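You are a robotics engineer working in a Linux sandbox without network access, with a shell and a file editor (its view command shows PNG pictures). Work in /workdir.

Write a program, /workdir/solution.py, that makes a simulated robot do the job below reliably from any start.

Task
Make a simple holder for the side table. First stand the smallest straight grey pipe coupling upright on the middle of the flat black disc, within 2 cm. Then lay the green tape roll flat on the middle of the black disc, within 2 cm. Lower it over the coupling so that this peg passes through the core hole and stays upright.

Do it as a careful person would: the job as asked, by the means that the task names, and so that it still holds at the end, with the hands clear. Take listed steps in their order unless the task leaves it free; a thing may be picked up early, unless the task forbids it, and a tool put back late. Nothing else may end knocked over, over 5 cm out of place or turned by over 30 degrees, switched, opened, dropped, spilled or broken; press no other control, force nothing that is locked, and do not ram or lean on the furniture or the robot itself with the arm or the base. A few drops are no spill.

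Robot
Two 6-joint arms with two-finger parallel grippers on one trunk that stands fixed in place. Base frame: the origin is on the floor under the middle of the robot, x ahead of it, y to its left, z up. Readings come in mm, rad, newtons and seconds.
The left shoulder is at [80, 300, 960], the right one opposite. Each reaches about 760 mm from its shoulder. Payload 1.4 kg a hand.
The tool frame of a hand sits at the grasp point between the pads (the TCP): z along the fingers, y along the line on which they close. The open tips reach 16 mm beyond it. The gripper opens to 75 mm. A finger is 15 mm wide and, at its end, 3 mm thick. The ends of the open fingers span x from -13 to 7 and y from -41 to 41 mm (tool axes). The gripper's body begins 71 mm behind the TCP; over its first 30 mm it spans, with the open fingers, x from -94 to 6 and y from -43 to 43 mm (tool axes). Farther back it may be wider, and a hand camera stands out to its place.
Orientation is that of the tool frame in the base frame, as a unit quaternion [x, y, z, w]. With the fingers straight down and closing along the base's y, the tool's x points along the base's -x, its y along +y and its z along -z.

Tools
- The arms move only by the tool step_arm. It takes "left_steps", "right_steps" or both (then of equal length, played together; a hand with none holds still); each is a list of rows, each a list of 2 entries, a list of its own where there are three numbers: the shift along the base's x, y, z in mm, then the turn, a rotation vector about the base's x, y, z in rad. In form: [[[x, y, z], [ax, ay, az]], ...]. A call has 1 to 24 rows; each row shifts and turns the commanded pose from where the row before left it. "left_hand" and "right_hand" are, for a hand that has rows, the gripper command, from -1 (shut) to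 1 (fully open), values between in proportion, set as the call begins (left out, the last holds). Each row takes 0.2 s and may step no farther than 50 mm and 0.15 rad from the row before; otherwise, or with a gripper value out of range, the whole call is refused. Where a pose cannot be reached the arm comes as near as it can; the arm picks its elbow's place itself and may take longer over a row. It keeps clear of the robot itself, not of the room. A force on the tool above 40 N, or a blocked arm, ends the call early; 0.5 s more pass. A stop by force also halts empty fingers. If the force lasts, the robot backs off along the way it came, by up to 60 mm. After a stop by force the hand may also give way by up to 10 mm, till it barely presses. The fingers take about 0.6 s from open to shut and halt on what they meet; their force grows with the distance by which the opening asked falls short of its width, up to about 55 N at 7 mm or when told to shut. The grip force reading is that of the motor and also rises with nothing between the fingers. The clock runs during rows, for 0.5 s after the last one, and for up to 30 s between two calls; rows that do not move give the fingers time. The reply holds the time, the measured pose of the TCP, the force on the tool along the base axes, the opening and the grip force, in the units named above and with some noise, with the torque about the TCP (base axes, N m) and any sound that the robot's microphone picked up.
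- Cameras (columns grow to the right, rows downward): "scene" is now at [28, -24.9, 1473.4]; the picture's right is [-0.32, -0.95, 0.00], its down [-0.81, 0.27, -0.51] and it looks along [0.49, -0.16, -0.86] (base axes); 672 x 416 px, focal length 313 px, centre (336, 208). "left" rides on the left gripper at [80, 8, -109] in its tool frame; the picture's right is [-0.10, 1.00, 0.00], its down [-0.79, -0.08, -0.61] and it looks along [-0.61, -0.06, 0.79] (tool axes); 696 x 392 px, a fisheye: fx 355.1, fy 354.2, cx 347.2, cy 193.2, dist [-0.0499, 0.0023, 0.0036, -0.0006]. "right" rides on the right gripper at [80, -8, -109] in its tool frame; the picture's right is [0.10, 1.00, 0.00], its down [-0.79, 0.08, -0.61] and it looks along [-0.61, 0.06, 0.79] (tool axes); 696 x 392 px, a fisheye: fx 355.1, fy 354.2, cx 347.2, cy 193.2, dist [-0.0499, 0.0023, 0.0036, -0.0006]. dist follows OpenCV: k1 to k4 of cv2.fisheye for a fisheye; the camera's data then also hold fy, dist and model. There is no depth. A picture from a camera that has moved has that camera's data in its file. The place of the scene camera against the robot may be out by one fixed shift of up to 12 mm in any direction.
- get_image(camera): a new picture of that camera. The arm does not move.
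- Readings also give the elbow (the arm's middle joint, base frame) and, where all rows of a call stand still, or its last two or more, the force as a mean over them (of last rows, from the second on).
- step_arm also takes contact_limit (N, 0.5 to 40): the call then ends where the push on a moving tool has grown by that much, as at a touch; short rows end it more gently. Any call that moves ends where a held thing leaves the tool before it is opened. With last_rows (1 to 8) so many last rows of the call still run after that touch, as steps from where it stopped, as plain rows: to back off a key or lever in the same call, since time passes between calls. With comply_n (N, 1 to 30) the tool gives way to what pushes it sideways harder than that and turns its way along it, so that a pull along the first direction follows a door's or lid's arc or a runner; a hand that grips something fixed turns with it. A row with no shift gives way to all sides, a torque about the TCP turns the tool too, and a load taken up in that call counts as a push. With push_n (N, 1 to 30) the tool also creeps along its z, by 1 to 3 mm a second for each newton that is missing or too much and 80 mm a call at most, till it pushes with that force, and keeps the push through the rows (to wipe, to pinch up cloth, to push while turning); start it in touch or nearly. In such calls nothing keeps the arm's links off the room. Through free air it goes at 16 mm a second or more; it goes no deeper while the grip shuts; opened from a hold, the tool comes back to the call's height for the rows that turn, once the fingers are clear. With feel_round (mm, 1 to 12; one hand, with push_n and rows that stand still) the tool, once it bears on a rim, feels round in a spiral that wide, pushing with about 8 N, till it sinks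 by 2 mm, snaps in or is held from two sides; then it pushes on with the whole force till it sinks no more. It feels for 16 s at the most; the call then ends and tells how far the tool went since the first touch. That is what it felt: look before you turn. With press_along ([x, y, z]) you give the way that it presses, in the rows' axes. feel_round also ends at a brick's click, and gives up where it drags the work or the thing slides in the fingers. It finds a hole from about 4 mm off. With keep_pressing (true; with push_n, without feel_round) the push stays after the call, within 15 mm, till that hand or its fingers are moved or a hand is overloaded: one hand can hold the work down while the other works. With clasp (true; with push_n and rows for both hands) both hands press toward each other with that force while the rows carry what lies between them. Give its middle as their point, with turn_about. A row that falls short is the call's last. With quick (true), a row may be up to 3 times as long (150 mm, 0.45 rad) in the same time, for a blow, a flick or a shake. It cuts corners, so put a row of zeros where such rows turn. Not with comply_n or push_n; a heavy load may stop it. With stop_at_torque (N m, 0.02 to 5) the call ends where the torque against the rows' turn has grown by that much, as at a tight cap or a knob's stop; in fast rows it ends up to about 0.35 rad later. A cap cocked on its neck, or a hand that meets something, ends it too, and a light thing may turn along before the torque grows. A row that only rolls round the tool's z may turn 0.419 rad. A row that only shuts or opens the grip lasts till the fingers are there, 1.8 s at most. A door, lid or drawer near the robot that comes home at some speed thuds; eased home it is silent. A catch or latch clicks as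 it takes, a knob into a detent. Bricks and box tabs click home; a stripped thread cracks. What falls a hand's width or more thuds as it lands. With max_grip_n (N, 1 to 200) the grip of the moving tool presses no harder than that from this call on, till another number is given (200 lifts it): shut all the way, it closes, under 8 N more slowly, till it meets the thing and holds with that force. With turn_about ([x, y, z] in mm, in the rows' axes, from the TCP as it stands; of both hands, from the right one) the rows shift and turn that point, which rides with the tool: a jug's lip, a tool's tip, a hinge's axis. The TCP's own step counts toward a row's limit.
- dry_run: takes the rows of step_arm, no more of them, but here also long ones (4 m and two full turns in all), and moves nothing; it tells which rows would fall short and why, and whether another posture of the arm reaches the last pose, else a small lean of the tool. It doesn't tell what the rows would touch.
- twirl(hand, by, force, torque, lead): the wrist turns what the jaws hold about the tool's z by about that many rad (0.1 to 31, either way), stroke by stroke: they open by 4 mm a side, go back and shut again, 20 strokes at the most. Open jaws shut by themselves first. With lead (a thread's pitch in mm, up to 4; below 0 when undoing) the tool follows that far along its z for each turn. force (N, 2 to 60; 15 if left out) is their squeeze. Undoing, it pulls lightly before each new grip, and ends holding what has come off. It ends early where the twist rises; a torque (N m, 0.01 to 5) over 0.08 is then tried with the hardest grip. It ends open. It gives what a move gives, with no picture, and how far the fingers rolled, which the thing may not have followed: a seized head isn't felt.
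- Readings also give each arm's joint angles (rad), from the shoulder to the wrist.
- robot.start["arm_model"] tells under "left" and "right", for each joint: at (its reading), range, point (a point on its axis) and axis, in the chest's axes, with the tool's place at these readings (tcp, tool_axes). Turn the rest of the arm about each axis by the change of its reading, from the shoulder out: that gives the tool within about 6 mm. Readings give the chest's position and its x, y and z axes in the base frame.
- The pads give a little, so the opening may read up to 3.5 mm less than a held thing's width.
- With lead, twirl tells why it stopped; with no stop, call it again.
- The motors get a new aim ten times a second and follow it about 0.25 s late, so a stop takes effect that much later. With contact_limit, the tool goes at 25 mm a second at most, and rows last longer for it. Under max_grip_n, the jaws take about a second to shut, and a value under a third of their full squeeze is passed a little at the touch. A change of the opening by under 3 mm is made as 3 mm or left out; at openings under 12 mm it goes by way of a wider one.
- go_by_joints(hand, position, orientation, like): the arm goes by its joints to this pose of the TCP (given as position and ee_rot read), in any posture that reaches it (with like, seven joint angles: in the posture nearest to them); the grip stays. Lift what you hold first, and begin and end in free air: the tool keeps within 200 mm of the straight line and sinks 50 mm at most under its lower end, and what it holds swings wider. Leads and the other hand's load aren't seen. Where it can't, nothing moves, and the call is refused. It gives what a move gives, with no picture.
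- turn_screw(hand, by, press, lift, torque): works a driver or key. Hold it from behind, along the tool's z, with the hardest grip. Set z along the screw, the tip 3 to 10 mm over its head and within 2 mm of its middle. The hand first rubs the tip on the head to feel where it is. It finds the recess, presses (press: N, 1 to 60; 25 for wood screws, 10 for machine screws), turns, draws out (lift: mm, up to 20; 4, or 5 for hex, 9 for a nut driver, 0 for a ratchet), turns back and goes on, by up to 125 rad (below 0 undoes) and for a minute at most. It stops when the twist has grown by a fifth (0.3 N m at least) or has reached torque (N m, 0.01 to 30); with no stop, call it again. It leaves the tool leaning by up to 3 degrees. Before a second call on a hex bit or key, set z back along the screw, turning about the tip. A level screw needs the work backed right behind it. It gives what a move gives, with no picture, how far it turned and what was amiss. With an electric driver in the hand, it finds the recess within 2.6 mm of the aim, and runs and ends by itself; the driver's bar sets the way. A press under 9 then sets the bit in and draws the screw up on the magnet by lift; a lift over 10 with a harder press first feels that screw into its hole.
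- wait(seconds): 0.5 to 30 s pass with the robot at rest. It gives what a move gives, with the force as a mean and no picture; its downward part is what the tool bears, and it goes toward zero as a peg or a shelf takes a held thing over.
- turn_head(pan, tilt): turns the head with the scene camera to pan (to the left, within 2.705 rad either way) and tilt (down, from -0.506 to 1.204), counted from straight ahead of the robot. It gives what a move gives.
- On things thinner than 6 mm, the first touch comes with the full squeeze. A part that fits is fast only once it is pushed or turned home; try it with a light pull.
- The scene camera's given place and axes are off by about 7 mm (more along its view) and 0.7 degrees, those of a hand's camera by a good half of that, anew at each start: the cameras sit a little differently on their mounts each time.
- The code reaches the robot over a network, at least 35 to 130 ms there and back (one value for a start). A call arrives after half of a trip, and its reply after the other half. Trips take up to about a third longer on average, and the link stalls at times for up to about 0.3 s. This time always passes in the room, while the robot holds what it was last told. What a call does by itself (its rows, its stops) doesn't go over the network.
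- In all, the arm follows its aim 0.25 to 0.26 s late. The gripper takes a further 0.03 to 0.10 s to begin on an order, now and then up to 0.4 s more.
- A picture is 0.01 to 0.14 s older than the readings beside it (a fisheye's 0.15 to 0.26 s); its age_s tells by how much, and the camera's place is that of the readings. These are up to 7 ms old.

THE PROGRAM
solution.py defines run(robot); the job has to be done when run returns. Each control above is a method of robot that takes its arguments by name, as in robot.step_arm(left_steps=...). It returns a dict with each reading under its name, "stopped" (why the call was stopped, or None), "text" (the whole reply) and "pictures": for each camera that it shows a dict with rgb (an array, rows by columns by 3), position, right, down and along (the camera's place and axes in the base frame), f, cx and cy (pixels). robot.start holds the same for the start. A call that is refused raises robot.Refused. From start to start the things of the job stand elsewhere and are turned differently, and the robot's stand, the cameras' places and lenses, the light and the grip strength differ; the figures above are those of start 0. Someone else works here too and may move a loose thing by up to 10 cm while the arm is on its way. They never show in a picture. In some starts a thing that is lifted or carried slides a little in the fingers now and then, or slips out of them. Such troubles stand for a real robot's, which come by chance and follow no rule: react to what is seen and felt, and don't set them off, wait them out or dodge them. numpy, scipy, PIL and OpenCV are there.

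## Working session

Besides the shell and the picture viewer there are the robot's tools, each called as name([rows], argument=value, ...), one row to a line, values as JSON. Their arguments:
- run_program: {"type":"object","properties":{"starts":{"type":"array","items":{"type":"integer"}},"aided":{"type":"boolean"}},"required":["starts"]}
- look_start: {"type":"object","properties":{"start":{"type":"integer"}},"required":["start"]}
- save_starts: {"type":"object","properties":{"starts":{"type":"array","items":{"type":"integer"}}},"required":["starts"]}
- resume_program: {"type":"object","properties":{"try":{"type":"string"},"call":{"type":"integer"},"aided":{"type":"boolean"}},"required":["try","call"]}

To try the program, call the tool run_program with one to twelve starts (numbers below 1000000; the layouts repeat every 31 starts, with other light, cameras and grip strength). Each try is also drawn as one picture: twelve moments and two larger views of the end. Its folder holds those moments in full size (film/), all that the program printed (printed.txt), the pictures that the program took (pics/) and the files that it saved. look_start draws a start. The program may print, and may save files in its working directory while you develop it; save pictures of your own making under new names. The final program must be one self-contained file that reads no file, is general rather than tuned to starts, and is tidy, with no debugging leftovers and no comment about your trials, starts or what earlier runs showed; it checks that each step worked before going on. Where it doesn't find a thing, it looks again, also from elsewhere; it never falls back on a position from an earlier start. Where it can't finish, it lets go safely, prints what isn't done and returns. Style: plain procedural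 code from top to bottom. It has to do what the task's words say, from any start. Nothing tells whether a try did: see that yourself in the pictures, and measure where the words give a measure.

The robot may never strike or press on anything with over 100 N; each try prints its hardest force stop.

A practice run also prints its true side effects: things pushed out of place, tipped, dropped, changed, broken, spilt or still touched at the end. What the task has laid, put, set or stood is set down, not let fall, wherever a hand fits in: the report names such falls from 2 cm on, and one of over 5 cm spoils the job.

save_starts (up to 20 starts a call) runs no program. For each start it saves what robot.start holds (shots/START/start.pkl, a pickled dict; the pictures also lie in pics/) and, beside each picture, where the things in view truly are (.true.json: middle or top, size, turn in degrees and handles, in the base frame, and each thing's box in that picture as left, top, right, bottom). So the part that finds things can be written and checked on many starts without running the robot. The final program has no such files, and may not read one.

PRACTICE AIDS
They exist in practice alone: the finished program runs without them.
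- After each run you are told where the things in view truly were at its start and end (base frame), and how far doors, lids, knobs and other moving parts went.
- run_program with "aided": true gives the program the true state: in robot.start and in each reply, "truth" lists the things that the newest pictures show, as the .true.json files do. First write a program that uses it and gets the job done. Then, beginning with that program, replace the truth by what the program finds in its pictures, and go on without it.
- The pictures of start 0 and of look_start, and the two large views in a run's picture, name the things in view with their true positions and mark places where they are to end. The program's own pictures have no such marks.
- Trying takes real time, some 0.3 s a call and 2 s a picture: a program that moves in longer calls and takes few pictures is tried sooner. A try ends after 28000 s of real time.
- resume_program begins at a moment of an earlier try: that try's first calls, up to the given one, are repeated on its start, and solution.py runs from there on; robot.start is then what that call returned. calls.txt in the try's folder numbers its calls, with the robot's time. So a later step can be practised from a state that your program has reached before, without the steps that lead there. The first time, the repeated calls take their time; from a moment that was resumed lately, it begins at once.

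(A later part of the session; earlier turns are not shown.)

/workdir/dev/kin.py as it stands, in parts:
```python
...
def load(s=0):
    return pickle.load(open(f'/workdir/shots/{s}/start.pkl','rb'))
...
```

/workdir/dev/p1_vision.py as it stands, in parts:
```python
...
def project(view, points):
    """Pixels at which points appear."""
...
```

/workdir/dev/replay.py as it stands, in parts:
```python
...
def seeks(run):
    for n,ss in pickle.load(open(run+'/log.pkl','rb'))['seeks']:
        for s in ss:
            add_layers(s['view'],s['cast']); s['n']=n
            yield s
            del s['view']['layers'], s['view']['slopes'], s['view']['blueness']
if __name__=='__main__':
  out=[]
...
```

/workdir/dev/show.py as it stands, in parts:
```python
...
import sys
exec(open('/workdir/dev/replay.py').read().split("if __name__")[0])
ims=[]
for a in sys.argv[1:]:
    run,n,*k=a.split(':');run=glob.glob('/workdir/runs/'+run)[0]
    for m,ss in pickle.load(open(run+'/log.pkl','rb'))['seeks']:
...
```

run_program(starts=[22,23,24,25,27,28,30,31,33,35,40,38], aided=true)

```text
start 22: the program ran to its end; ended at 260 s after 185 calls; force stops 0; side effects: none; picture: runs/012_start22/film.png
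truly, at the start (base frame, mm): pipe coupling middle [603.0, 133.0, 880.0], turned -9.0 degrees; reactor disc middle [597.0, -73.0, 863.0], turned 37.0 degrees; insulating tape middle [574.0, -316.0, 869.0], turned -124.0 degrees; thread tape middle [730.0, -342.0, 868.0], turned -180.0 degrees; parts tray middle [720.0, 570.0, 915.0], turned -177.0 degrees; pipe elbow middle [786.0, 495.0, 883.0], turned -167.0 degrees; pipe coupling middle [691.0, 629.0, 892.0], turned -176.0 degrees
truly, at the end (base frame, mm): pipe coupling middle [598.0, -72.0, 886.0], turned -34.0 degrees; reactor disc middle [597.0, -73.0, 863.0], turned 37.0 degrees; insulating tape middle [596.0, -73.0, 876.0], turned -99.0 degrees
[20] PLAN left stand peg cost 1.1 tilt 54 [602. 131.] -> [598. -72.]
[30] Setback: the peg isn't seen where it was.
[43] PLAN left stand peg cost 1.1 tilt 54 [613. 184.] -> [598. -72.]
[103] PLAN right thread roll cost 0.0 tilt 40 [ 576. -321.] -> [598. -73.]
[185] Done: the coupling stands on the middle of the disc, with the roll around it.
[185] cpu 28 pics 34

start 23: the program ran to its end; ended at 236 s after 176 calls; force stops 0; side effects: none; picture: runs/012_start23/film.png
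truly, at the start (base frame, mm): pipe coupling middle [602.0, 368.0, 880.0], turned -56.0 degrees; reactor disc middle [630.0, 181.0, 863.0], turned 108.0 degrees; insulating tape middle [592.0, -20.0, 869.0], turned -178.0 degrees; thread tape middle [730.0, -76.0, 868.0], turned -180.0 degrees
truly, at the end (base frame, mm): pipe coupling middle [634.0, 179.0, 886.0], turned -86.0 degrees; reactor disc middle [630.0, 181.0, 863.0], turned 109.0 degrees; insulating tape middle [633.0, 179.0, 876.0], turned -160.0 degrees
[19] PLAN left stand peg cost 1.3 tilt 52 [605. 364.] -> [630. 173.]
[83] PLAN left thread roll cost 0.1 tilt 42 [590.  -6.] -> [632. 172.]
[92] Setback: the roll isn't seen where it was.
[105] PLAN left thread roll cost 0.8 tilt 50 [645.   0.] -> [633. 173.]
[176] Done: the coupling stands on the middle of the disc, with the roll around it.
[176] cpu 31 pics 32

start 24: the program ran to its end; ended at 766 s after 427 calls; force stops 0; side effects: none; picture: runs/012_start24/film.png
truly, at the start (base frame, mm): pipe coupling middle [556.0, 324.0, 880.0], turned 146.0 degrees; reactor disc middle [606.0, 187.0, 863.0], turned 8.0 degrees; insulating tape middle [687.0, -56.0, 869.0], turned 7.0 degrees; thread tape middle [773.0, -200.0, 868.0], turned -180.0 degrees; pipe coupling middle [691.0, 729.0, 892.0], turned -176.0 degrees
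truly, at the end (base frame, mm): pipe coupling middle [607.0, 186.0, 886.0], turned 124.0 degrees; reactor disc middle [606.0, 187.0, 863.0], turned 8.0 degrees; insulating tape middle [687.0, -56.0, 869.0], turned 7.0 degrees
[10] Setback: the right camera doesn't show the disc.
[21] PLAN left stand peg cost 0.0 tilt 38 [557. 324.] -> [607. 183.]
[30] Setback: the peg isn't seen where it was.
[42] PLAN left stand peg cost 0.0 tilt 38 [566. 391.] -> [607. 183.]
[138] Setback: the roll isn't found.
[186] Setback: the roll isn't found.
[234] Setback: the roll isn't found.
[282] Setback: the roll isn't found.
[330] Setback: the roll isn't found.
[378] Setback: the roll isn't found.
[426] Setback: the roll isn't found.
[427] Not done: the roll doesn't lie around the coupling.
[427] cpu 121 pics 95

start 25: the program ran to its end; ended at 347 s after 249 calls; force stops 0; side effects: none; picture: runs/012_start25/film.png
truly, at the start (base frame, mm): pipe coupling middle [662.0, 281.0, 880.0], turned 118.0 degrees; reactor disc middle [661.0, -56.0, 863.0], turned 101.0 degrees; insulating tape middle [587.0, -248.0, 869.0], turned 130.0 degrees; thread tape middle [730.0, -211.0, 868.0], turned -180.0 degrees
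truly, at the end (base frame, mm): pipe coupling middle [661.0, -56.0, 886.0], turned 89.0 degrees; reactor disc middle [661.0, -56.0, 863.0], turned 101.0 degrees; insulating tape middle [662.0, -56.0, 876.0], turned 156.0 degrees
[20] PLAN left stand peg cost 4.5 tilt 60 [664. 288.] -> [659. -49.]
[78] PLAN right thread roll cost 1.1 tilt 54 [ 589. -245.] -> [659. -49.]
[100] Setback: the right hand was stopped: stopped in row 3 (right hand): the held thing left the tool; the commanded pose is now the measured one.
[118] PLAN right thread roll cost 1.1 tilt 54 [ 582. -242.] -> [659. -49.]
[144] Setback: the right hand was stopped: stopped in row 5 (right hand): the held thing left the tool; the commanded pose is now the measured one.
[161] PLAN right thread roll cost 1.1 tilt 54 [ 582. -160.] -> [660. -48.]
[249] Done: the coupling stands on the middle of the disc, with the roll around it.
[249] cpu 35 pics 45

start 27: the program ran to its end; ended at 235 s after 175 calls; force stops 0; side effects: none; picture: runs/012_start27/film.png
truly, at the start (base frame, mm): pipe coupling middle [594.0, 135.0, 880.0], turned 85.0 degrees; reactor disc middle [574.0, -96.0, 863.0], turned -42.0 degrees; insulating tape middle [698.0, -254.0, 869.0], turned 28.0 degrees; thread tape middle [730.0, -367.0, 868.0], turned -180.0 degrees; parts tray middle [720.0, 570.0, 915.0], turned -177.0 degrees; pipe elbow middle [786.0, 495.0, 883.0], turned -167.0 degrees; pipe coupling middle [691.0, 629.0, 892.0], turned -176.0 degrees
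truly, at the end (base frame, mm): pipe coupling middle [576.0, -97.0, 886.0], turned 70.0 degrees; reactor disc middle [574.0, -96.0, 863.0], turned -42.0 degrees; insulating tape middle [577.0, -98.0, 876.0], turned 46.0 degrees
[20] PLAN left stand peg cost 0.3 tilt 46 [593. 126.] -> [573. -90.]
[28] Setback: the peg isn't seen where it was.
[42] PLAN left stand peg cost 0.3 tilt 46 [660.  99.] -> [574. -91.]
[96] PLAN right thread roll cost 0.6 tilt 48 [ 700. -250.] -> [576. -92.]
[175] Done: the coupling stands on the middle of the disc, with the roll around it.
[175] cpu 29 pics 33

start 28: the program ran to its end; ended at 430 s after 294 calls; force stops 0; side effects: none; picture: runs/012_start28/film.png
truly, at the start (base frame, mm): pipe coupling middle [571.0, 259.0, 880.0], turned -179.0 degrees; reactor disc middle [654.0, 86.0, 863.0], turned -19.0 degrees; insulating tape middle [618.0, -233.0, 869.0], turned -100.0 degrees; thread tape middle [780.0, -199.0, 868.0], turned -180.0 degrees
truly, at the end (base frame, mm): pipe coupling middle [657.0, 82.0, 886.0], turned 164.0 degrees; reactor disc middle [654.0, 86.0, 863.0], turned -19.0 degrees; insulating tape middle [659.0, 82.0, 876.0], turned -66.0 degrees
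[19] PLAN left stand peg cost 0.4 tilt 46 [573. 261.] -> [655.  83.]
[80] PLAN right shift roll cost 0.7 tilt 38 [ 620. -234.] -> [ 582. -100.]
[105] Setback: the right hand was stopped: stopped in row 4 (right hand): the held thing left the tool; the commanded pose is now the measured one.
[124] PLAN left thread roll cost 9.4 tilt 60 [ 604. -167.] -> [656.  82.]
[148] Setback: the left hand was stopped: stopped in row 5 (left hand): the held thing left the tool; the commanded pose is now the measured one.
[167] PLAN left thread roll cost 0.6 tilt 48 [588. -64.] -> [656.  82.]
[194] Setback: the left hand was stopped: stopped in row 1 (left hand): the held thing left the tool; the commanded pose is now the measured one.
[212] PLAN left thread roll cost 8.8 tilt 56 [574.  19.] -> [656.  82.]
[294] Done: the coupling stands on the middle of the disc, with the roll around it.
[294] cpu 53 pics 53

start 30: the program ran to its end; ended at 993 s after 736 calls; force stops 0; side effects: none; picture: runs/012_start30/film.png
truly, at the start (base frame, mm): pipe coupling middle [661.0, 253.0, 880.0], turned 8.0 degrees; reactor disc middle [558.0, -5.0, 863.0], turned -118.0 degrees; insulating tape middle [592.0, -253.0, 869.0], turned -127.0 degrees; thread tape middle [761.0, -250.0, 868.0], turned -180.0 degrees
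truly, at the end (base frame, mm): pipe coupling middle [560.0, -7.0, 886.0], turned -90.0 degrees; reactor disc middle [558.0, -5.0, 863.0], turned -118.0 degrees; insulating tape middle [626.0, -239.0, 869.0], turned -126.0 degrees
[20] PLAN left stand peg cost 0.0 tilt 40 [661. 257.] -> [559.  -9.]
[29] Setback: the peg isn't seen where it was.
[43] PLAN left stand peg cost 0.0 tilt 40 [663. 311.] -> [559. -10.]
[68] Setback: the left hand was stopped: stopped in row 6 (left hand): the held thing left the tool; the commanded pose is now the measured one.
[85] PLAN left right fallen peg cost 8.7 tilt 54 [545. 276.] -> [558. 200.]
[144] PLAN left stand peg cost 0.0 tilt 38 [562. 210.] -> [559.  -4.]
[207] PLAN right thread roll cost 0.0 tilt 40 [ 594. -262.] -> [562.  -5.]
[263] Setback: the peg isn't standing on the middle of the disc.
[298] PLAN right thread roll cost 0.0 tilt 38 [ 597. -262.] -> [561. -12.]
[347] Setback: the peg isn't standing on the middle of the disc.
[385] PLAN right thread roll cost 0.0 tilt 38 [ 602. -258.] -> [561. -12.]
[435] Setback: the peg isn't standing on the middle of the disc.
[473] PLAN right thread roll cost 0.0 tilt 38 [ 608. -254.] -> [562.  -7.]
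[525] Setback: the peg isn't standing on the middle of the disc.
[564] PLAN right thread roll cost 0.0 tilt 38 [ 613. -254.] -> [561. -12.]
[615] Setback: the peg isn't standing on the middle of the disc.
[687] Setback: the roll isn't found.
[735] Setback: the roll isn't found.
[736] Not done: the roll doesn't lie around the coupling.
[736] cpu 122 pics 125

start 31: the program ran to its end; ended at 306 s after 227 calls; force stops 0; side effects: none; picture: runs/012_start31/film.png
truly, at the start (base frame, mm): pipe coupling middle [640.0, 51.0, 880.0], turned 164.0 degrees; reactor disc middle [542.0, -119.0, 863.0], turned -95.0 degrees; insulating tape middle [530.0, -340.0, 869.0], turned -176.0 degrees; thread tape middle [730.0, -396.0, 868.0], turned -180.0 degrees
truly, at the end (base frame, mm): pipe coupling middle [547.0, -120.0, 886.0], turned 131.0 degrees; reactor disc middle [542.0, -119.0, 863.0], turned -95.0 degrees; insulating tape middle [549.0, -119.0, 876.0], turned -150.0 degrees
[20] PLAN left stand peg cost 0.4 tilt 46 [643.  60.] -> [ 540. -106.]
[29] Setback: the peg isn't seen where it was.
[43] PLAN left stand peg cost 0.3 tilt 46 [628. 118.] -> [ 538. -107.]
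[68] Setback: the left hand was stopped: stopped in row 4 (left hand): the held thing left the tool; the commanded pose is now the measured one.
[86] PLAN left stand peg cost 0.3 tilt 46 [603.  75.] -> [ 537. -106.]
[144] PLAN right thread roll cost 0.0 tilt 38 [ 534. -330.] -> [ 537. -108.]
[227] Done: the coupling stands on the middle of the disc, with the roll around it.
[227] cpu 35 pics 41

start 33: the program ran to its end; ended at 216 s after 162 calls; force stops 0; side effects: none; picture: runs/012_start33/film.png
truly, at the start (base frame, mm): pipe coupling middle [635.0, 209.0, 880.0], turned -144.0 degrees; reactor disc middle [646.0, 67.0, 863.0], turned -100.0 degrees; insulating tape middle [538.0, -100.0, 869.0], turned -35.0 degrees; thread tape middle [730.0, -167.0, 868.0], turned -180.0 degrees
truly, at the end (base frame, mm): pipe coupling middle [648.0, 65.0, 886.0], turned -158.0 degrees; reactor disc middle [646.0, 67.0, 863.0], turned -100.0 degrees; insulating tape middle [646.0, 66.0, 876.0], turned -16.0 degrees
[19] PLAN left stand peg cost 0.3 tilt 46 [637. 205.] -> [646.  55.]
[76] PLAN left thread roll cost 0.4 tilt 48 [ 541. -111.] -> [647.  55.]
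[162] Done: the coupling stands on the middle of the disc, with the roll around it.
[162] cpu 28 pics 30

start 35: the program ran to its end; ended at 250 s after 196 calls; force stops 0; side effects: none; picture: runs/012_start35/film.png
truly, at the start (base frame, mm): pipe coupling middle [573.0, 306.0, 880.0], turned 147.0 degrees; reactor disc middle [674.0, 149.0, 863.0], turned 2.0 degrees; insulating tape middle [519.0, -66.0, 869.0], turned 144.0 degrees; thread tape middle [730.0, -179.0, 868.0], turned -180.0 degrees; parts tray middle [720.0, 570.0, 915.0], turned -177.0 degrees; pipe elbow middle [786.0, 495.0, 883.0], turned -167.0 degrees; pipe coupling middle [691.0, 629.0, 892.0], turned -176.0 degrees
truly, at the end (base frame, mm): pipe coupling middle [683.0, 148.0, 886.0], turned 133.0 degrees; reactor disc middle [674.0, 149.0, 863.0], turned 2.0 degrees; insulating tape middle [685.0, 148.0, 876.0], turned 169.0 degrees
[19] PLAN left stand peg cost 0.6 tilt 50 [573. 301.] -> [674. 142.]
[81] PLAN left thread roll cost 0.9 tilt 52 [520. -69.] -> [677. 143.]
[196] Done: the coupling stands on the middle of the disc, with the roll around it.
[196] cpu 29 pics 32

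start 40: the program ran to its end; ended at 221 s after 163 calls; force stops 0; side effects: none; picture: runs/012_start40/film.png
truly, at the start (base frame, mm): pipe coupling middle [603.0, 124.0, 880.0], turned 43.0 degrees; reactor disc middle [718.0, -30.0, 863.0], turned 168.0 degrees; insulating tape middle [552.0, -197.0, 869.0], turned 22.0 degrees; thread tape middle [730.0, -375.0, 868.0], turned -180.0 degrees
truly, at the end (base frame, mm): pipe coupling middle [710.0, -33.0, 886.0], turned 26.0 degrees; reactor disc middle [718.0, -30.0, 863.0], turned 168.0 degrees; insulating tape middle [711.0, -34.0, 876.0], turned 33.0 degrees
[20] PLAN right stand peg cost 3.2 tilt 60 [603. 123.] -> [707. -26.]
[81] PLAN right thread roll cost 6.5 tilt 58 [ 554. -196.] -> [711. -28.]
[163] Done: the coupling stands on the middle of the disc, with the roll around it.
[163] cpu 27 pics 32

start 38: the program ran to its end; ended at 290 s after 212 calls; force stops 0; side effects: none; picture: runs/012_start38/film.png
truly, at the start (base frame, mm): pipe coupling middle [535.0, 165.0, 880.0], turned -12.0 degrees; reactor disc middle [687.0, 106.0, 863.0], turned -24.0 degrees; insulating tape middle [595.0, -234.0, 869.0], turned -49.0 degrees; thread tape middle [730.0, -203.0, 868.0], turned -180.0 degrees
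truly, at the end (base frame, mm): pipe coupling middle [687.0, 108.0, 886.0], turned -14.0 degrees; reactor disc middle [687.0, 106.0, 863.0], turned -24.0 degrees; insulating tape middle [687.0, 107.0, 876.0], turned -12.0 degrees
[19] PLAN left stand peg cost 1.4 tilt 54 [535. 165.] -> [688. 104.]
[77] PLAN right shift roll cost 1.7 tilt 38 [ 595. -230.] -> [ 530. -150.]
[137] PLAN left thread roll cost 1.7 tilt 56 [ 532. -144.] -> [688. 103.]
[212] Done: the coupling stands on the middle of the disc, with the roll around it.
[212] cpu 38 pics 36
```

```bash
cd /workdir/runs; grep -v "^    " 012_start24/dev.txt | cut -c1-190 | head -8; grep -v "^    " 012_start24/dev.txt | cut -c1-190 | awk '/let_go/{c=1} c' | head -40
```

```text
scene {'disc': array([604.8, 177.6, 851.3]), 'edge': 478.0, 'roll': array([690.1, -66.4, 851.3]), 'peg': array([552.7, 315.4, 851.3]), 'clutter': 152}
  pic 2 disc foot [597.5 189.9 858.3] moved [-7.3 12.3 -1.7] lean [-18.6  11.7] share 0.15 19 err [-7.7  4.2 -0.9] tilt 0
Setback: the right camera doesn't show the disc.
scene {'disc': array([608.6, 178.4, 855.6]), 'edge': 482.0, 'roll': array([693.8, -65.7, 855.6]), 'peg': array([557.2, 315.8, 855.6]), 'clutter': 106}
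  pic 4 disc foot [610.4 185.  864.2] moved [1.8 6.6 4.2] lean [ 0.8 -1.4] share 0.98 122 err [ 4.3 -2.1  5.3] tilt 0
  pic 4 roll foot [617.8 157.9 867.6] moved [ 10.6 -25.2   0. ] lean [ 0. -0.] share 0.06 5 err [-69.2 213.9   8.1] tilt 0
  pic 4 peg foot [604.2 209.7 867.6] moved [-3.  26.5 -0. ] lean [-0.  0.] share 0.15 13 err [  48.2 -114.3    7.2] tilt 0
inspected left lean [ 1.   1.2 -0.5] top 861.6 mount [  84.     7.2 -115.2] 71.0
let_go call 86
scene {'disc': array([601.1, 175.4, 848.5]), 'edge': 478.0, 'roll': array([685.5, -68.4, 848.5]), 'peg': array([599.6, 176.1, 848.5]), 'clutter': 130}
  pic 20 disc foot [606.7 183.2 861.4] moved [ 5.6  7.8 -2.1] lean [-0.1  0.3] share 0.96 119 err [ 0.7 -3.8  2.5] tilt 0
  pic 20 roll foot [617.1 206.9 868. ] moved [ 9.7 23.6  0. ] lean [ 0. -0.] share 0.07 6 err [-69.9 262.9   8.5] tilt 0
  pic 20 peg foot [608.5 182.6 868. ] moved [ 1.1 -0.7  0. ] lean [0.1 0. ] share 0.61 54 err [ 1.5 -3.4  1.6] tilt 0
  pic 20 peg foot [608.7 182.8 867.7] moved [ 1.3 -0.5 -0.3] lean [1.  0.1] share 0.64 56 err [ 1.7 -3.5  1.3] tilt 0
inspected left lean [ 1.   1.3 -0.5] top 862.0 mount [  84.1    7.  -115.1] 72.0
  pic 21 roll foot [736.6 -33.5 853.7] moved [44.8 27.  -6.3] lean [-0.1  0.4] share 0.18 15 err [49.7 22.5 -5.8] tilt 0
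  pic 21 roll foot [657.9 -91.2 879.5] moved [-34.  -30.7  19.5] lean [-0.1 -0.2] share 0.04 3 err [-29.2 -35.2  20. ] tilt 0
  pic 22 roll foot [558.8  89.6 866.4] moved [-31.2  -0.4   4.4] lean [0.1 0. ] share 0.13 11 err [-128.2  145.6    6.9] tilt 0
  pic 22 roll foot [666.4  -2.9 871. ] moved [ 76.4 -92.9   9. ] lean [ 0. -0.] share 0.11 9 err [-20.6  53.1  11.5] tilt 0
  pic 23 roll foot [703.1  82.7 871.1] moved [-16.9  -7.3   9.1] lean [-0.1 -0.1] share 0.08 7 err [ 16.1 138.7  11.6] tilt 0
  pic 23 roll foot [675.6 -24.  877.2] moved [ -44.4 -114.    15.3] lean [ 0. -0.] share 0.18 7 err [-11.4  32.   17.7] tilt 0
  pic 24 roll foot [604.9 -99.5 879.3] moved [14.9 -9.5 19.3] lean [ 0.1 -0.1] share 0.07 6 err [-82.1 -43.5  19.8] tilt 0
  pic 24 roll foot [711.2 -43.6 868. ] moved [121.2  46.4   8. ] lean [-0.1  0.3] share 0.18 15 err [24.2 12.4  8.5] tilt 0
  pic 25 roll foot [727.2 -57.6 861.8] moved [ 7.2 32.4  1.8] lean [ 0.1 -0.2] share 0.17 14 err [40.1 -1.6  2.3] tilt 0
  pic 25 roll foot [ 689.2 -101.7  877. ] moved [-30.8 -11.7  17. ] lean [ 0.1 -0. ] share 0.05 4 err [  2.2 -45.8  17.5] tilt 0
  pic 26 roll foot [619.3 287.7 862.2] moved [29.3 17.7  0.2] lean [-0.1  0.1] share 0.14 12 err [-67.7 343.7   2.7] tilt 0
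  pic 26 roll foot [619.1 287.7 862.4] moved [29.1 17.7  0.4] lean [-0.2  0.2] share 0.14 12 err [-67.9 343.7   2.9] tilt 0
  pic 27 roll foot [676.4 270.5 862.3] moved [-43.6   0.5   0.3] lean [0.3 0.1] share 0.13 11 err [-10.5 326.5   2.8] tilt 0
  pic 27 roll foot [677.  270.5 861.7] moved [-43.    0.5  -0.3] lean [0.3 0.1] share 0.14 12 err [-10.  326.4   2.2] tilt 0
  pic 28 roll foot [ 635.4 -269.2  845. ] moved [ 45.4   0.8 -15. ] lean [0.  0.1] share 0.07 6 err [ -51.6 -213.2  -14.5] tilt 0
  pic 28 roll foot [ 688.6 -335.5  862.3] moved [ 98.6 -65.5   2.3] lean [0. 0.] share 0.11 7 err [   1.6 -279.5    2.8] tilt 0
  pic 29 roll foot [ 748.8 -239.1  875.9] moved [28.8 30.9 15.9] lean [0.  0.1] share 0.10 8 err [  61.8 -183.2   16.4] tilt 0
  pic 29 roll foot [ 858.  -205.9  864.2] moved [138.   64.1   4.2] lean [-0.1  0. ] share 0.00 0 err [ 171.  -149.8    4.7] tilt 0
Setback: the roll isn't found.
scene {'disc': array([604.4, 177.6, 851.3]), 'edge': 478.0, 'roll': array([690.1, -66.6, 851.3]), 'peg': array([601.6, 177.3, 851.3]), 'clutter': 157}
  pic 31 disc foot [607.4 182.6 861.5] moved [ 3.   5.  -0.5] lean [-0.1 -0.1] share 0.98 123 err [ 1.4 -4.4  2.6] tilt 0
  pic 31 roll foot [622.7 199.9 867.4] moved [15.5 17.   0. ] lean [-0. -0.] share 0.11 9 err [-64.3 255.9   7.9] tilt 0
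  pic 31 peg foot [608.  182.4 867.3] moved [ 0.7 -0.6 -0.1] lean [0.1 0. ] share 0.72 63 err [ 1.  -3.7  0.9] tilt 0
  pic 31 peg foot [607.8 182.6 867.3] moved [ 0.5 -0.3 -0. ] lean [0.8 0.5] share 0.69 61 err [ 1.  -3.7  0.9] tilt 0
inspected left lean [ 0.9  1.3 -0.5] top 861.3 mount [  84.     7.1 -115. ] 73.0
  pic 32 roll foot [735.  -33.9 854.1] moved [42.1 27.4 -5.9] lean [-0.   0.3] share 0.18 15 err [48.1 22.1 -5.4] tilt 0
  pic 32 roll foot [685.7 -72.3 860.1] moved [ -7.2 -11.    0.1] lean [-0. -0.] share 0.05 4 err [ -1.3 -16.3   0.6] tilt 0
  pic 33 roll foot [557.9  89.2 866.3] moved [-32.1  -0.8   4.9] lean [-0.  -0.2] share 0.11 9 err [-129.1  145.2    6.8] tilt 0
  pic 33 roll foot [585.7  80.3 866.9] moved [-4.3 -9.7  5.5] lean [ 0.  -0.1] share 0.10 8 err [-101.3  136.3    7.4] tilt 0
  pic 34 roll foot [710.8 136.1 861.3] moved [-9.2 46.1 -0. ] lean [-0.   0.2] share 0.14 10 err [ 23.8 192.1   1.8] tilt 0
  pic 34 roll foot [680.7 -50.8 866.2] moved [ -39.3 -140.8    4.8] lean [0.5 0.1] share 0.00 0 err [-6.3  5.1  6.7] tilt 0
  pic 35 roll foot [602.2 -89.3 859.6] moved [12.2  0.7 -0.4] lean [ 0.2 -0.1] share 0.07 6 err [-84.8 -33.3   0.1] tilt 0
  pic 35 roll foot [707.4 -46.4 871.2] moved [117.4  43.6  11.2] lean [-0.3  0.1] share 0.12 10 err [20.4  9.7 11.7] tilt 0
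```

```bash
cd /workdir/runs; grep -v "^    " 012_start30/dev.txt | cut -c1-190 | awk '/Setback: the left hand was stopped/{c=1} c' | grep -v "load in tool" | head -120
```

```text
Setback: the left hand was stopped: stopped in row 6 (left hand): the held thing left the tool; the commanded pose is now the measured one.
recover call 68
let_go call 71
scene {'disc': array([546.4,   0.1, 866.7]), 'edge': 470.0, 'roll': array([ 580.6, -247.2,  866.7]), 'peg': array([529.9, 275. , 866.7]), 'clutter': 122}
  pic 16 disc foot [559.1  -4.7 862.4] moved [12.7 -4.8 -0.1] lean [-0.1  0.1] share 1.00 125 err [1.1 0.3 3.5] tilt 0
  pic 16 roll foot [576.    5.5 868.4] moved [16.8  9.9  0. ] lean [-0.  0.] share 0.08 7 err [-16.  258.5   8.9] tilt 0
  pic 16 peg foot [565.4  14.4 868.5] moved [ 6.1 18.8  0.1] lean [-0.  0.] share 0.13 12 err [  18.4 -254.6   13.1] tilt 88
inspected left lean [-1.6  0.8  0.7] top 862.4 mount [  79.3    6.9 -112.3] 85.0
  pic 17 peg foot [557.9 280.1 846. ] moved [ 15.2   9.8 -16.4] lean [-0.7 -0.1] share 0.29 26 err [10.8 11.4 -9.4] tilt 88
  pic 17 fallen peg foot [545.  275.6 864. ] moved [2.3 5.3 1.6] lean [-1.   1.7] share 0.82 72 yaw 20 err [-1.5  6.9  3. ] tilt 88
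  pic 17 fallen peg foot [545.  275.7 864. ] moved [2.3 5.4 1.5] lean [-0.6  1.8] share 0.82 72 yaw 20 err [-1.5  6.9  2.9] tilt 88
  pic 17 fallen peg foot [545.  275.8 864. ] moved [2.3 5.4 1.5] lean [-0.4  1.9] share 0.82 72 yaw 20 err [-1.5  6.9  2.9] tilt 88
  pic 17 fallen peg foot [545.2 275.6 863.9] moved [2.5 5.3 1.5] lean [-0.9  1.5] share 0.82 72 yaw 21 err [-1.4  6.9  2.9] tilt 88
  pic 17 fallen peg foot [546.4 275.7 863.1] moved [3.7 5.4 0.7] lean [-0.5  0.9] share 0.81 71 yaw 21 err [-0.4  6.8  2.1] tilt 88
PLAN left right fallen peg cost 8.7 tilt 54 [545. 276.] -> [558. 200.]
pick_up call 85
  pic 18 fallen peg foot [545.  266.9 864. ] moved [-0.  -8.8  1.6] lean [-1.2  2.4] share 0.76 67 yaw 21 err [-1.4 -1.8  3. ] tilt 88
  pic 19 fallen peg foot [545.9 268.7 863.1] moved [ 0.8  1.9 -0.9] lean [-2.3  4.9] share 0.70 62 yaw 23 err [0.1 0.3 2. ] tilt 88
  pic 20 fallen peg foot [544.5 268.2 863.8] moved [-1.3 -0.5  0.8] lean [-2.3  5.1] share 0.72 46 yaw 23 err [-1.2 -0.2  2.8] tilt 88
  pic 21 fallen peg foot [545.1 268.  863. ] moved [ 0.6 -0.2 -0.9] lean [-2.3  5. ] share 0.89 57 yaw 23 err [-0.6 -0.5  1.9] tilt 88
carry call 102
  pic 22 fallen peg foot [542.7 267.7 891.6] moved [-0.2 -0.7 -0. ] lean [-0.8  2.2] share 0.84 54 yaw 23 err [-0.7 -2.1  2.6] tilt 92
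  pic 23 peg foot [529.8 192.3 985.2] moved [-2.2 -1.5  2.8] lean [-6.1  3.9] share 0.67 43 err [0.2 0.4 4.6] tilt 2
  pic 24 peg foot [558.9 197.9 888.2] moved [ 1.1 -1.2 -1.3] lean [-2.5 -0.9] share 0.70 45 err [ 0.6 -3.2  3.8] tilt 8
lower call 115
let_go call 129
scene {'disc': array([546.4,   0.1, 866.7]), 'edge': 470.0, 'roll': array([ 580.3, -247.7,  866.7]), 'peg': array([550.9, 212.5, 866.7]), 'clutter': 125}
  pic 26 disc foot [559.2  -4.4 862.1] moved [12.8 -4.4 -0.3] lean [0. 0.] share 1.00 126 err [1.2 0.6 3.2] tilt 0
  pic 26 roll foot [563.2 -22.8 868.2] moved [  3.9 -18.3   0. ] lean [0. 0.] share 0.08 7 err [-28.8 230.2   8.7] tilt 0
  pic 26 peg foot [545.1 -21.  868.2] moved [-14.1 -16.5  -0. ] lean [-0.  0.] share 0.13 11 err [ -15.9 -224.9    7.8] tilt 0
inspected left lean [-1.5  0.8  0.7] top 862.2 mount [  79.3    6.9 -112.3] 85.0
  pic 27 peg foot [562.1 210.1 862.2] moved [-1.7  2.2 -0. ] lean [ 0.5 -0.2] share 0.89 78 err [1.  6.  1.8] tilt 0
PLAN left stand peg cost 0.0 tilt 38 [562. 210.] -> [559.  -4.]
pick_up call 144
  pic 28 peg foot [561.9 207.7 862.8] moved [-0.2 -2.5  0.5] lean [ 0.1 -0.1] share 0.88 77 err [0.9 3.7 2.4] tilt 0
  pic 29 peg foot [561.8 202.2 862.6] moved [-0.1 -5.5 -0.1] lean [-0.1 -0.6] share 0.92 81 err [ 0.6 -1.8  2.2] tilt 0
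  pic 30 peg foot [561.2 200.9 862.7] moved [-0.6 -1.3  0.1] lean [-0.1 -0.7] share 0.88 77 err [-0.1 -3.   2.3] tilt 0
  pic 31 peg foot [561.  201.3 862.9] moved [-0.2  0.3  0.2] lean [ 0.2 -0.3] share 0.88 77 err [-0.1 -2.8  2.5] tilt 0
  pic 32 peg foot [561.1 201.5 862.7] moved [ 0.1  0.3 -0.2] lean [ 0.  -0.7] share 0.88 77 err [-0.2 -2.5  2.3] tilt 0
carry call 169
  pic 33 peg foot [563.3 202.  897.2] moved [ 0.4  1.2 -0.1] lean [-0.   0.2] share 0.73 64 err [ 0.4 -3.   3.8] tilt 1
  pic 34 peg foot [498.6  32.  904.6] moved [-0.6  0.3  0.3] lean [-0.9 -1.3] share 0.75 66 err [-2.8 -3.7  4.2] tilt 1
  pic 34 disc foot [558.2  -7.3 863.8] moved [-1.1 -2.8  1.6] lean [-0.6  0.1] share 0.88 91 err [ 0.2 -2.2  4.9] tilt 0
  pic 35 peg foot [557.4  -5.  892.7] moved [ 0.3 -0.2 -0.2] lean [-0.4 -1.3] share 0.68 60 err [-3.1 -4.9  4.3] tilt 1
  pic 35 disc foot [555.8 -10.4 864. ] moved [-2.5 -4.   0.5] lean [-0.1 -0.1] share 0.81 51 err [-2.2 -5.4  5.1] tilt 0
line_up call 180
lower call 181
  pic 36 peg foot [555.1 -10.4 870.8] moved [-0.1  0.   0.1] lean [-0.2 -1. ] share 0.72 63 err [-3.3 -4.3  4.4] tilt 0
  pic 36 disc foot [555.7 -10.3 864. ] moved [0.  0.1 0. ] lean [-0. -0.] share 0.78 58 err [-2.3 -5.3  5.1] tilt 0
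let_go call 191
scene {'disc': array([546.3,   0. , 866.8]), 'edge': 470.0, 'roll': array([ 580.5, -247.9,  866.8]), 'peg': array([537.5,  -3.2, 866.8]), 'clutter': 127}
  pic 38 disc foot [559.8  -2.  861.5] moved [13.6 -2.  -2.5] lean [ 0.6 -0.1] share 0.94 119 err [1.8 3.  2.6] tilt 0
  pic 38 roll foot [559.9 -20.8 868. ] moved [  0.5 -17.4   0. ] lean [0. 0.] share 0.07 6 err [-32.1 232.2   8.5] tilt 0
  pic 38 peg foot [561.7  -5.2 868.2] moved [ 2.2 -1.7  0.2] lean [-0.1  0. ] share 0.81 71 err [1.7 1.8 1.8] tilt 0
  pic 38 peg foot [561.7  -5.3 868.2] moved [ 2.2 -1.8  0.2] lean [-0.3  0. ] share 0.81 71 err [1.7 1.8 1.8] tilt 0
inspected left lean [-1.5  1.   0.9] top 862.0 mount [  79.3    6.9 -112.3] 85.0
  pic 39 roll foot [ 593.6 -262.4  860.8] moved [ -0.1 -11.   -2.4] lean [-0.8 -0. ] share 0.96 81 err [ 1.6 -9.2  1.3] tilt 0
PLAN right thread roll cost 0.0 tilt 40 [ 594. -262.] -> [562.  -5.]
pick_up call 207
  pic 40 roll foot [ 594.1 -259.7  862.9] moved [ 0.5  2.6 -0.4] lean [ 0.1 -0.1] share 1.00 84 err [ 2.1 -6.7  3.4] tilt 0
  pic 41 roll foot [ 593.  -252.7  863.7] moved [-1.1  7.1  0.8] lean [0.1 0. ] share 1.00 84 err [1.  0.3 4.2] tilt 0
  pic 42 roll foot [ 592.  -250.6  863.7] moved [-1.   2.1  0. ] lean [0.2 0.3] share 1.00 84 err [-0.   2.4  4.2] tilt 0
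  pic 43 roll foot [ 591.7 -250.7  864.4] moved [-0.3 -0.1  0.7] lean [ 0.3 -0.1] share 0.90 61 err [-0.3  2.3  4.9] tilt 0
  pic 44 roll foot [ 591.9 -250.7  864.2] moved [ 0.3 -0.  -0.2] lean [0.2 0.1] share 0.96 81 err [-0.   2.2  4.7] tilt 0
carry call 230
  pic 45 roll foot [ 593.1 -250.5  897.4] moved [ 0.1 -0.   0. ] lean [0.3 0.5] share 0.92 77 err [0.2 1.5 4.9] tilt 0
  pic 46 roll foot [485.1 -50.7 897. ] moved [-0.1 -0.   0. ] lean [-0.  -0.3] share 0.87 73 err [-3.9  4.3  5.5] tilt 1
  pic 46 disc foot [558.2  -5.5 866.1] moved [-1.2 -2.   2.9] lean [0.8 0.2] share 0.85 61 err [ 0.2 -0.6  7.2] tilt 0
  pic 47 roll foot [504.2 -40.4 930.4] moved [ 0.  -0.1  0. ] lean [-0.6  0. ] share 0.90 76 err [-2.8  1.7  4.9] tilt 1
  pic 47 disc foot [559.   -7.2 864.4] moved [ 0.6 -0.9 -1.2] lean [0. 0.] share 0.87 76 err [ 1.  -2.2  5.5] tilt 0
lower call 244
  pic 48 roll foot [560.7  -9.4 928.3] moved [ 0.1  0.1 -0.1] lean [-0.6  0.3] share 0.88 74 err [-2.3  1.7  5.8] tilt 1
  pic 48 disc foot [556.   -3.  865.1] moved [-3.1  4.3  0.7] lean [-0.2 -0.1] share 0.69 42 err [-2.   2.   6.2] tilt 0
  pic 48 peg foot [558.5  -4.3 871. ] moved [ 0.4  0.3 -0.2] lean [-0.2 -0.2] share 0.58 39 err [-1.6  2.8  4.6] tilt 0
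line_up call 248
  pic 49 roll foot [558.8  -4.8 927.9] moved [-0.1 -0.1  0.1] lean [-0.2  0.3] share 0.90 76 err [-4.1  4.2  6.4] tilt 1
  pic 49 disc foot [554.6  -0.1 865.8] moved [-1.2  2.6  0.6] lean [-0.1 -0.1] share 0.75 45 err [-3.4  5.   6.9] tilt 0
  pic 49 peg foot [556.3  -2.5 872.3] moved [-0.8 -1.   0.5] lean [-0.1 -0.2] share 0.58 37 err [-3.7  4.5  5.9] tilt 0
line_up call 253
  pic 50 roll foot [556.5  -2.5 926.5] moved [ 0. -0. -0.] lean [-0.3  0.7] share 0.89 75 err [-4.4  3.6  6. ] tilt 1
  pic 50 disc foot [554.   -0.6 865.9] moved [-0.5 -0.6  0.1] lean [-0. -0.] share 0.76 44 err [-4.   4.4  7. ] tilt 0
  pic 50 peg foot [556.4  -2.5 871.9] moved [0.6 0.7 0. ] lean [-0.2 -0.1] share 0.56 35 err [-3.6  4.6  5.5] tilt 0
line_up call 258
lower call 258
  pic 51 roll foot [555.6  -2.5 915.3] moved [-0.1  0.   0. ] lean [-0.3  1.1] share 0.90 76 err [-4.2  3.5  5.8] tilt 1
  pic 51 disc foot [553.8  -0.8 865.4] moved [-0.1 -0.2 -0.5] lean [ 0.1 -0. ] share 0.74 37 err [-4.2  4.2  6.5] tilt 0
  pic 51 peg foot [556.4  -2.8 871.6] moved [ 0.2 -0.   0.2] lean [-0.1 -0. ] share 0.43 18 err [-3.6  4.2  5.2] tilt 0
Setback: the peg isn't standing on the middle of the disc.
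recover call 263
lower call 271
let_go call 283
scene {'disc': array([547.5,  -2. , 866.3]), 'edge': 470.0, 'roll': array([ 584.9, -247.6,  866.3]), 'peg': array([535.8,  -5. , 866.3]), 'clutter': 146}
  pic 53 disc foot [559.3 -11.1 862.7] moved [11.8 -9.1 -2.7] lean [-0.7 -0.1] share 0.92 114 err [ 1.3 -6.1  3.8] tilt 0
  pic 53 roll foot [589.6  21.2 869.2] moved [30.5 30.6 -0. ] lean [-0. -0.] share 0.06 5 err [ -5.4 272.2   9.7] tilt 0
  pic 53 peg foot [561.1 -11.5 869.2] moved [ 2.  -2.2  0. ] lean [-0.1 -0. ] share 0.64 56 err [ 1.1 -4.5  2.8] tilt 0
  pic 53 peg foot [561.1 -11.7 869.2] moved [ 2.  -2.3  0. ] lean [-0.5 -0.1] share 0.65 57 err [ 1.  -4.5  2.8] tilt 0
inspected right lean [ 3.2  1.2 -1.7] top 863.2 mount [  81.5   -8.5 -109.7] 78.0
  pic 54 roll foot [ 596.6 -261.8  860.9] moved [ 0.1 -6.9 -2.3] lean [-0.6 -0.1] share 0.98 82 err [  1.5 -10.7   1.4] tilt 0
PLAN right thread roll cost 0.0 tilt 38 [ 597. -262.] -> [561. -12.]
pick_up call 298
  pic 55 roll foot [ 596.9 -257.   862.5] moved [ 0.3  4.9 -0.7] lean [0.  0.4] share 1.00 84 err [ 1.9 -6.   3. ] tilt 0
  pic 56 roll foot [ 595.8 -250.2  863.2] moved [-1.   6.8  0.8] lean [0.2 0.3] share 0.99 83 err [0.9 0.8 3.7] tilt 0
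  pic 57 roll foot [ 595.4 -248.2  863.3] moved [-0.4  2.   0. ] lean [0.4 0.2] share 0.98 82 err [0.4 2.7 3.8] tilt 0
  pic 58 roll foot [ 595.2 -248.2  863.6] moved [-0.2  0.   0.4] lean [0.2 0.5] share 0.95 80 err [0.3 2.8 4.1] tilt 0
carry call 318
  pic 59 roll foot [ 595.  -248.1  895.3] moved [-1.  -0.2 -2.8] lean [-0.1 -1.2] share 0.92 77 err [-0.2  1.9  4.8] tilt 2
  pic 60 roll foot [484.8 -54.5 892.9] moved [ 0.5  0.3 -3.2] lean [ 1.7 -2.6] share 0.92 77 err [-4.6  4.3  5.4] tilt 3
  pic 60 disc foot [557.8  -5.3 865.2] moved [-1.3  4.1  2. ] lean [0.6 0.6] share 0.86 49 err [-0.2 -0.4  6.3] tilt 0
  pic 61 roll foot [505.7 -39.7 934.2] moved [ 0.9  0.5 -2.4] lean [ 1.9 -4.3] share 0.94 79 err [-4.   3.9  4.7] tilt 5
  pic 61 disc foot [557.5  -4.8 864.8] moved [-0.8  1.1 -0.5] lean [-0.1 -0.1] share 0.87 72 err [-0.5  0.2  5.9] tilt 0
lower call 335
  pic 62 roll foot [558.9  -6.9 926.1] moved [ 0.  0. -0.] lean [ 1.  -1.8] share 0.94 79 err [-3.4  4.   6.6] tilt 2
  pic 62 disc foot [555.5  -0.5 866.8] moved [-1.9  4.2  2. ] lean [0.1 0.1] share 0.56 27 err [-2.5  4.5  7.9] tilt 0
  pic 62 peg foot [557.4  -3.2 873. ] moved [-0.3 -0.2  0.2] lean [-0.1 -0.1] share 0.50 22 err [-2.7  3.8  6.6] tilt 0
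line_up call 338
  pic 63 roll foot [558.3  -3.  929.9] moved [ 0.   0.1 -0. ] lean [ 1.2 -2.5] share 0.95 80 err [-4.1  3.8  6.4] tilt 3
  pic 63 disc foot [556.1   0.  867.5] moved [0.4 0.7 0.8] lean [-0.4 -0.4] share 0.73 35 err [-1.9  5.   8.6] tilt 0
  pic 63 peg foot [557.2  -2.1 874. ] moved [ 0.1 -0.2  0.4] lean [-0. -0.] share 0.57 28 err [-2.8  4.9  7.6] tilt 0
line_up call 342
lower call 343
```

```bash
cd /workdir/dev; python3 show.py 012_start24:21:roll 012_start24:2:disc 012_start24:25:roll 012_start30:48:peg 012_start30:51:peg 012_start30:62:peg; grep -v "^    " ../runs/012_start30/dev.txt | cut -c1-190 | awk '/Setback: the peg isn.t standing/{c++} c==5' | head -24; grep "inspected right" ../runs/012_start30/dev.txt; cat > raw.py <<'E'
# raw.py run:n ... -> /tmp/r.png whole pictures, upright, hidden part darkened
import sys
exec(open('/workdir/dev/replay.py').read().split("if __name__")[0])
ims=[]
for a in sys.argv[1:]:
    run,n=a.split(':');run=glob.glob('/workdir/runs/'+run)[0]
    for m,ss in pickle.load(open(run+'/log.pkl','rb'))['seeks']:
        if m==int(n):
            v=ss[-1]['view'];im=np.clip((v['lens']['rgb'][...,::-1]/255.)**.7*255,0,255).astype(np.uint8)
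            c,_=cv2.findContours(v['hidden'],cv2.RETR_LIST,cv2.CHAIN_APPROX_NONE);cv2.drawContours(im,c,-1,(255,0,0),1)
            if ss[0]['truth']:
                q=project(v,np.array(ss[0]['truth']['centre'],float));cv2.circle(im,tuple(q.round().astype(int).tolist()),3,(0,0,255),-1)
            im=im[::-1,::-1].copy();cv2.putText(im,a,(5,20),0,.55,(255,255,0),1);ims.append(im)
while len(ims)%2: ims.append(ims[0]*0)
cv2.imwrite('/tmp/r.png',np.vstack([np.hstack(ims[i:i+2]) for i in range(0,len(ims),2)]))
E
python3 raw.py 012_start24:21 012_start24:2 012_start30:51 012_start30:62
```

```text
Setback: the peg isn't standing on the middle of the disc.
recover call 615
lower call 622
let_go call 636
scene {'disc': array([547.1,  -4. , 865.1]), 'edge': 470.0, 'roll': array([ 614.4, -237.3,  865.1]), 'peg': array([537.9,  -4. , 865.1]), 'clutter': 126}
  pic 105 disc foot [549.6  -9.6 853.4] moved [ 2.5 -5.6 -8.5] lean [-1.3  2.3] share 0.89 112 err [-8.3 -4.5 -5.5] tilt 0
  pic 105 roll foot [557.1  21.6 865.1] moved [ 1.8 28.   0. ] lean [-0. -0.] share 0.06 5 err [-68.9 260.6   5.6] tilt 0
  pic 105 peg foot [555.1  -8.9 864.9] moved [-0.2 -2.5 -0.2] lean [-0.1 -0.2] share 0.63 55 err [-5.  -1.9 -1.5] tilt 0
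  pic 105 peg foot [555.7  -8.8 865. ] moved [ 0.4 -2.4 -0.2] lean [-0.3 -1.7] share 0.68 60 err [-4.9 -1.7 -1.4] tilt 0
inspected right lean [ 3.9 -2.6 -2.7] top 859.1 mount [  81.5   -8.6 -109.8] 81.0
  pic 106 roll foot [ 642.9 -235.6  845.9] moved [ 20.3   4.1 -13.3] lean [0.1 0.1] share 0.12 10 err [ 16.9   3.4 -13.6] tilt 0
  pic 106 roll foot [ 642.9 -235.6  845.9] moved [ 20.3   4.1 -13.3] lean [0.1 0.1] share 0.12 10 err [ 16.9   3.4 -13.6] tilt 0
  pic 107 roll foot [583.1 101.7 880.2] moved [-6.9 11.7 18.1] lean [-0.1 -0. ] share 0.05 4 err [-42.9 340.7  20.7] tilt 0
  pic 107 roll foot [469.1  82.7 862.3] moved [-120.9   -7.3    0.2] lean [-0.  0.] share 0.08 5 err [-156.9  321.7    2.8] tilt 0
  pic 108 roll foot [733.3  65.4 847.8] moved [ 13.3 -24.6 -14.3] lean [0.1 0.3] share 0.05 4 err [107.3 304.4 -11.7] tilt 0
  pic 108 roll foot [691.9  22.9 842.5] moved [-28.1 -67.1 -19.6] lean [0.  0.1] share 0.07 6 err [ 65.9 261.9 -17. ] tilt 0
  pic 109 roll foot [588.3 -54.1 875.8] moved [-1.7 35.9 16.7] lean [-0.1  0. ] share 0.10 8 err [-37.7 184.9  16.3] tilt 0
  pic 109 roll foot [ 553.1 -186.8  869.2] moved [-36.9 -96.8  10.1] lean [ 0.2 -0.1] share 0.08 7 err [-72.9  52.2   9.7] tilt 0
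  pic 110 roll foot [ 770.2 -110.5  862. ] moved [ 50.2 -20.5   2.8] lean [-0.   0.3] share 0.13 11 err [144.3 128.5   2.5] tilt 0
  pic 110 roll foot [ 676.2 -199.8  872.2] moved [ -43.8 -109.8   13.1] lean [-0.1  0.2] share 0.17 14 err [50.2 39.2 12.7] tilt 0
  pic 111 roll foot [587.3 253.3 850.4] moved [ -2.7 -16.7 -11.7] lean [ 0.  -0.1] share 0.04 3 err [-38.7 492.3  -9.1] tilt 0
  pic 111 roll foot [673.7 199.6 861.8] moved [ 83.7 -70.4  -0.3] lean [-0.1 -0.1] share 0.05 4 err [ 47.7 438.6   2.3] tilt 0
  pic 112 roll foot [720.8 266.8 858.9] moved [ 0.8 -3.2 -3.1] lean [0. 0.] share 0.04 3 err [ 94.9 505.8  -0.6] tilt 0
  pic 112 roll foot [720.8 266.8 858.9] moved [ 0.8 -3.2 -3.1] lean [0. 0.] share 0.04 3 err [ 94.9 505.8  -0.6] tilt 0
inspected right lean [ 3.2  1.4 -1.5] top 862.6 mount [  81.4   -8.3 -109.8] 71.0
inspected right lean [ 3.3  1.  -1.6] top 863.3 mount [  81.4   -8.3 -109.8] 71.0
inspected right lean [ 3.2  1.2 -1.7] top 863.2 mount [  81.5   -8.5 -109.7] 78.0
inspected right lean [ 3.3  1.2 -1.9] top 863.2 mount [  81.5   -8.6 -109.8] 81.0
inspected right lean [ 3.2  1.1 -1.9] top 863.1 mount [  81.5   -8.6 -109.8] 81.0
inspected right lean [ 3.9 -2.6 -2.7] top 859.1 mount [  81.5   -8.6 -109.8] 81.0
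```

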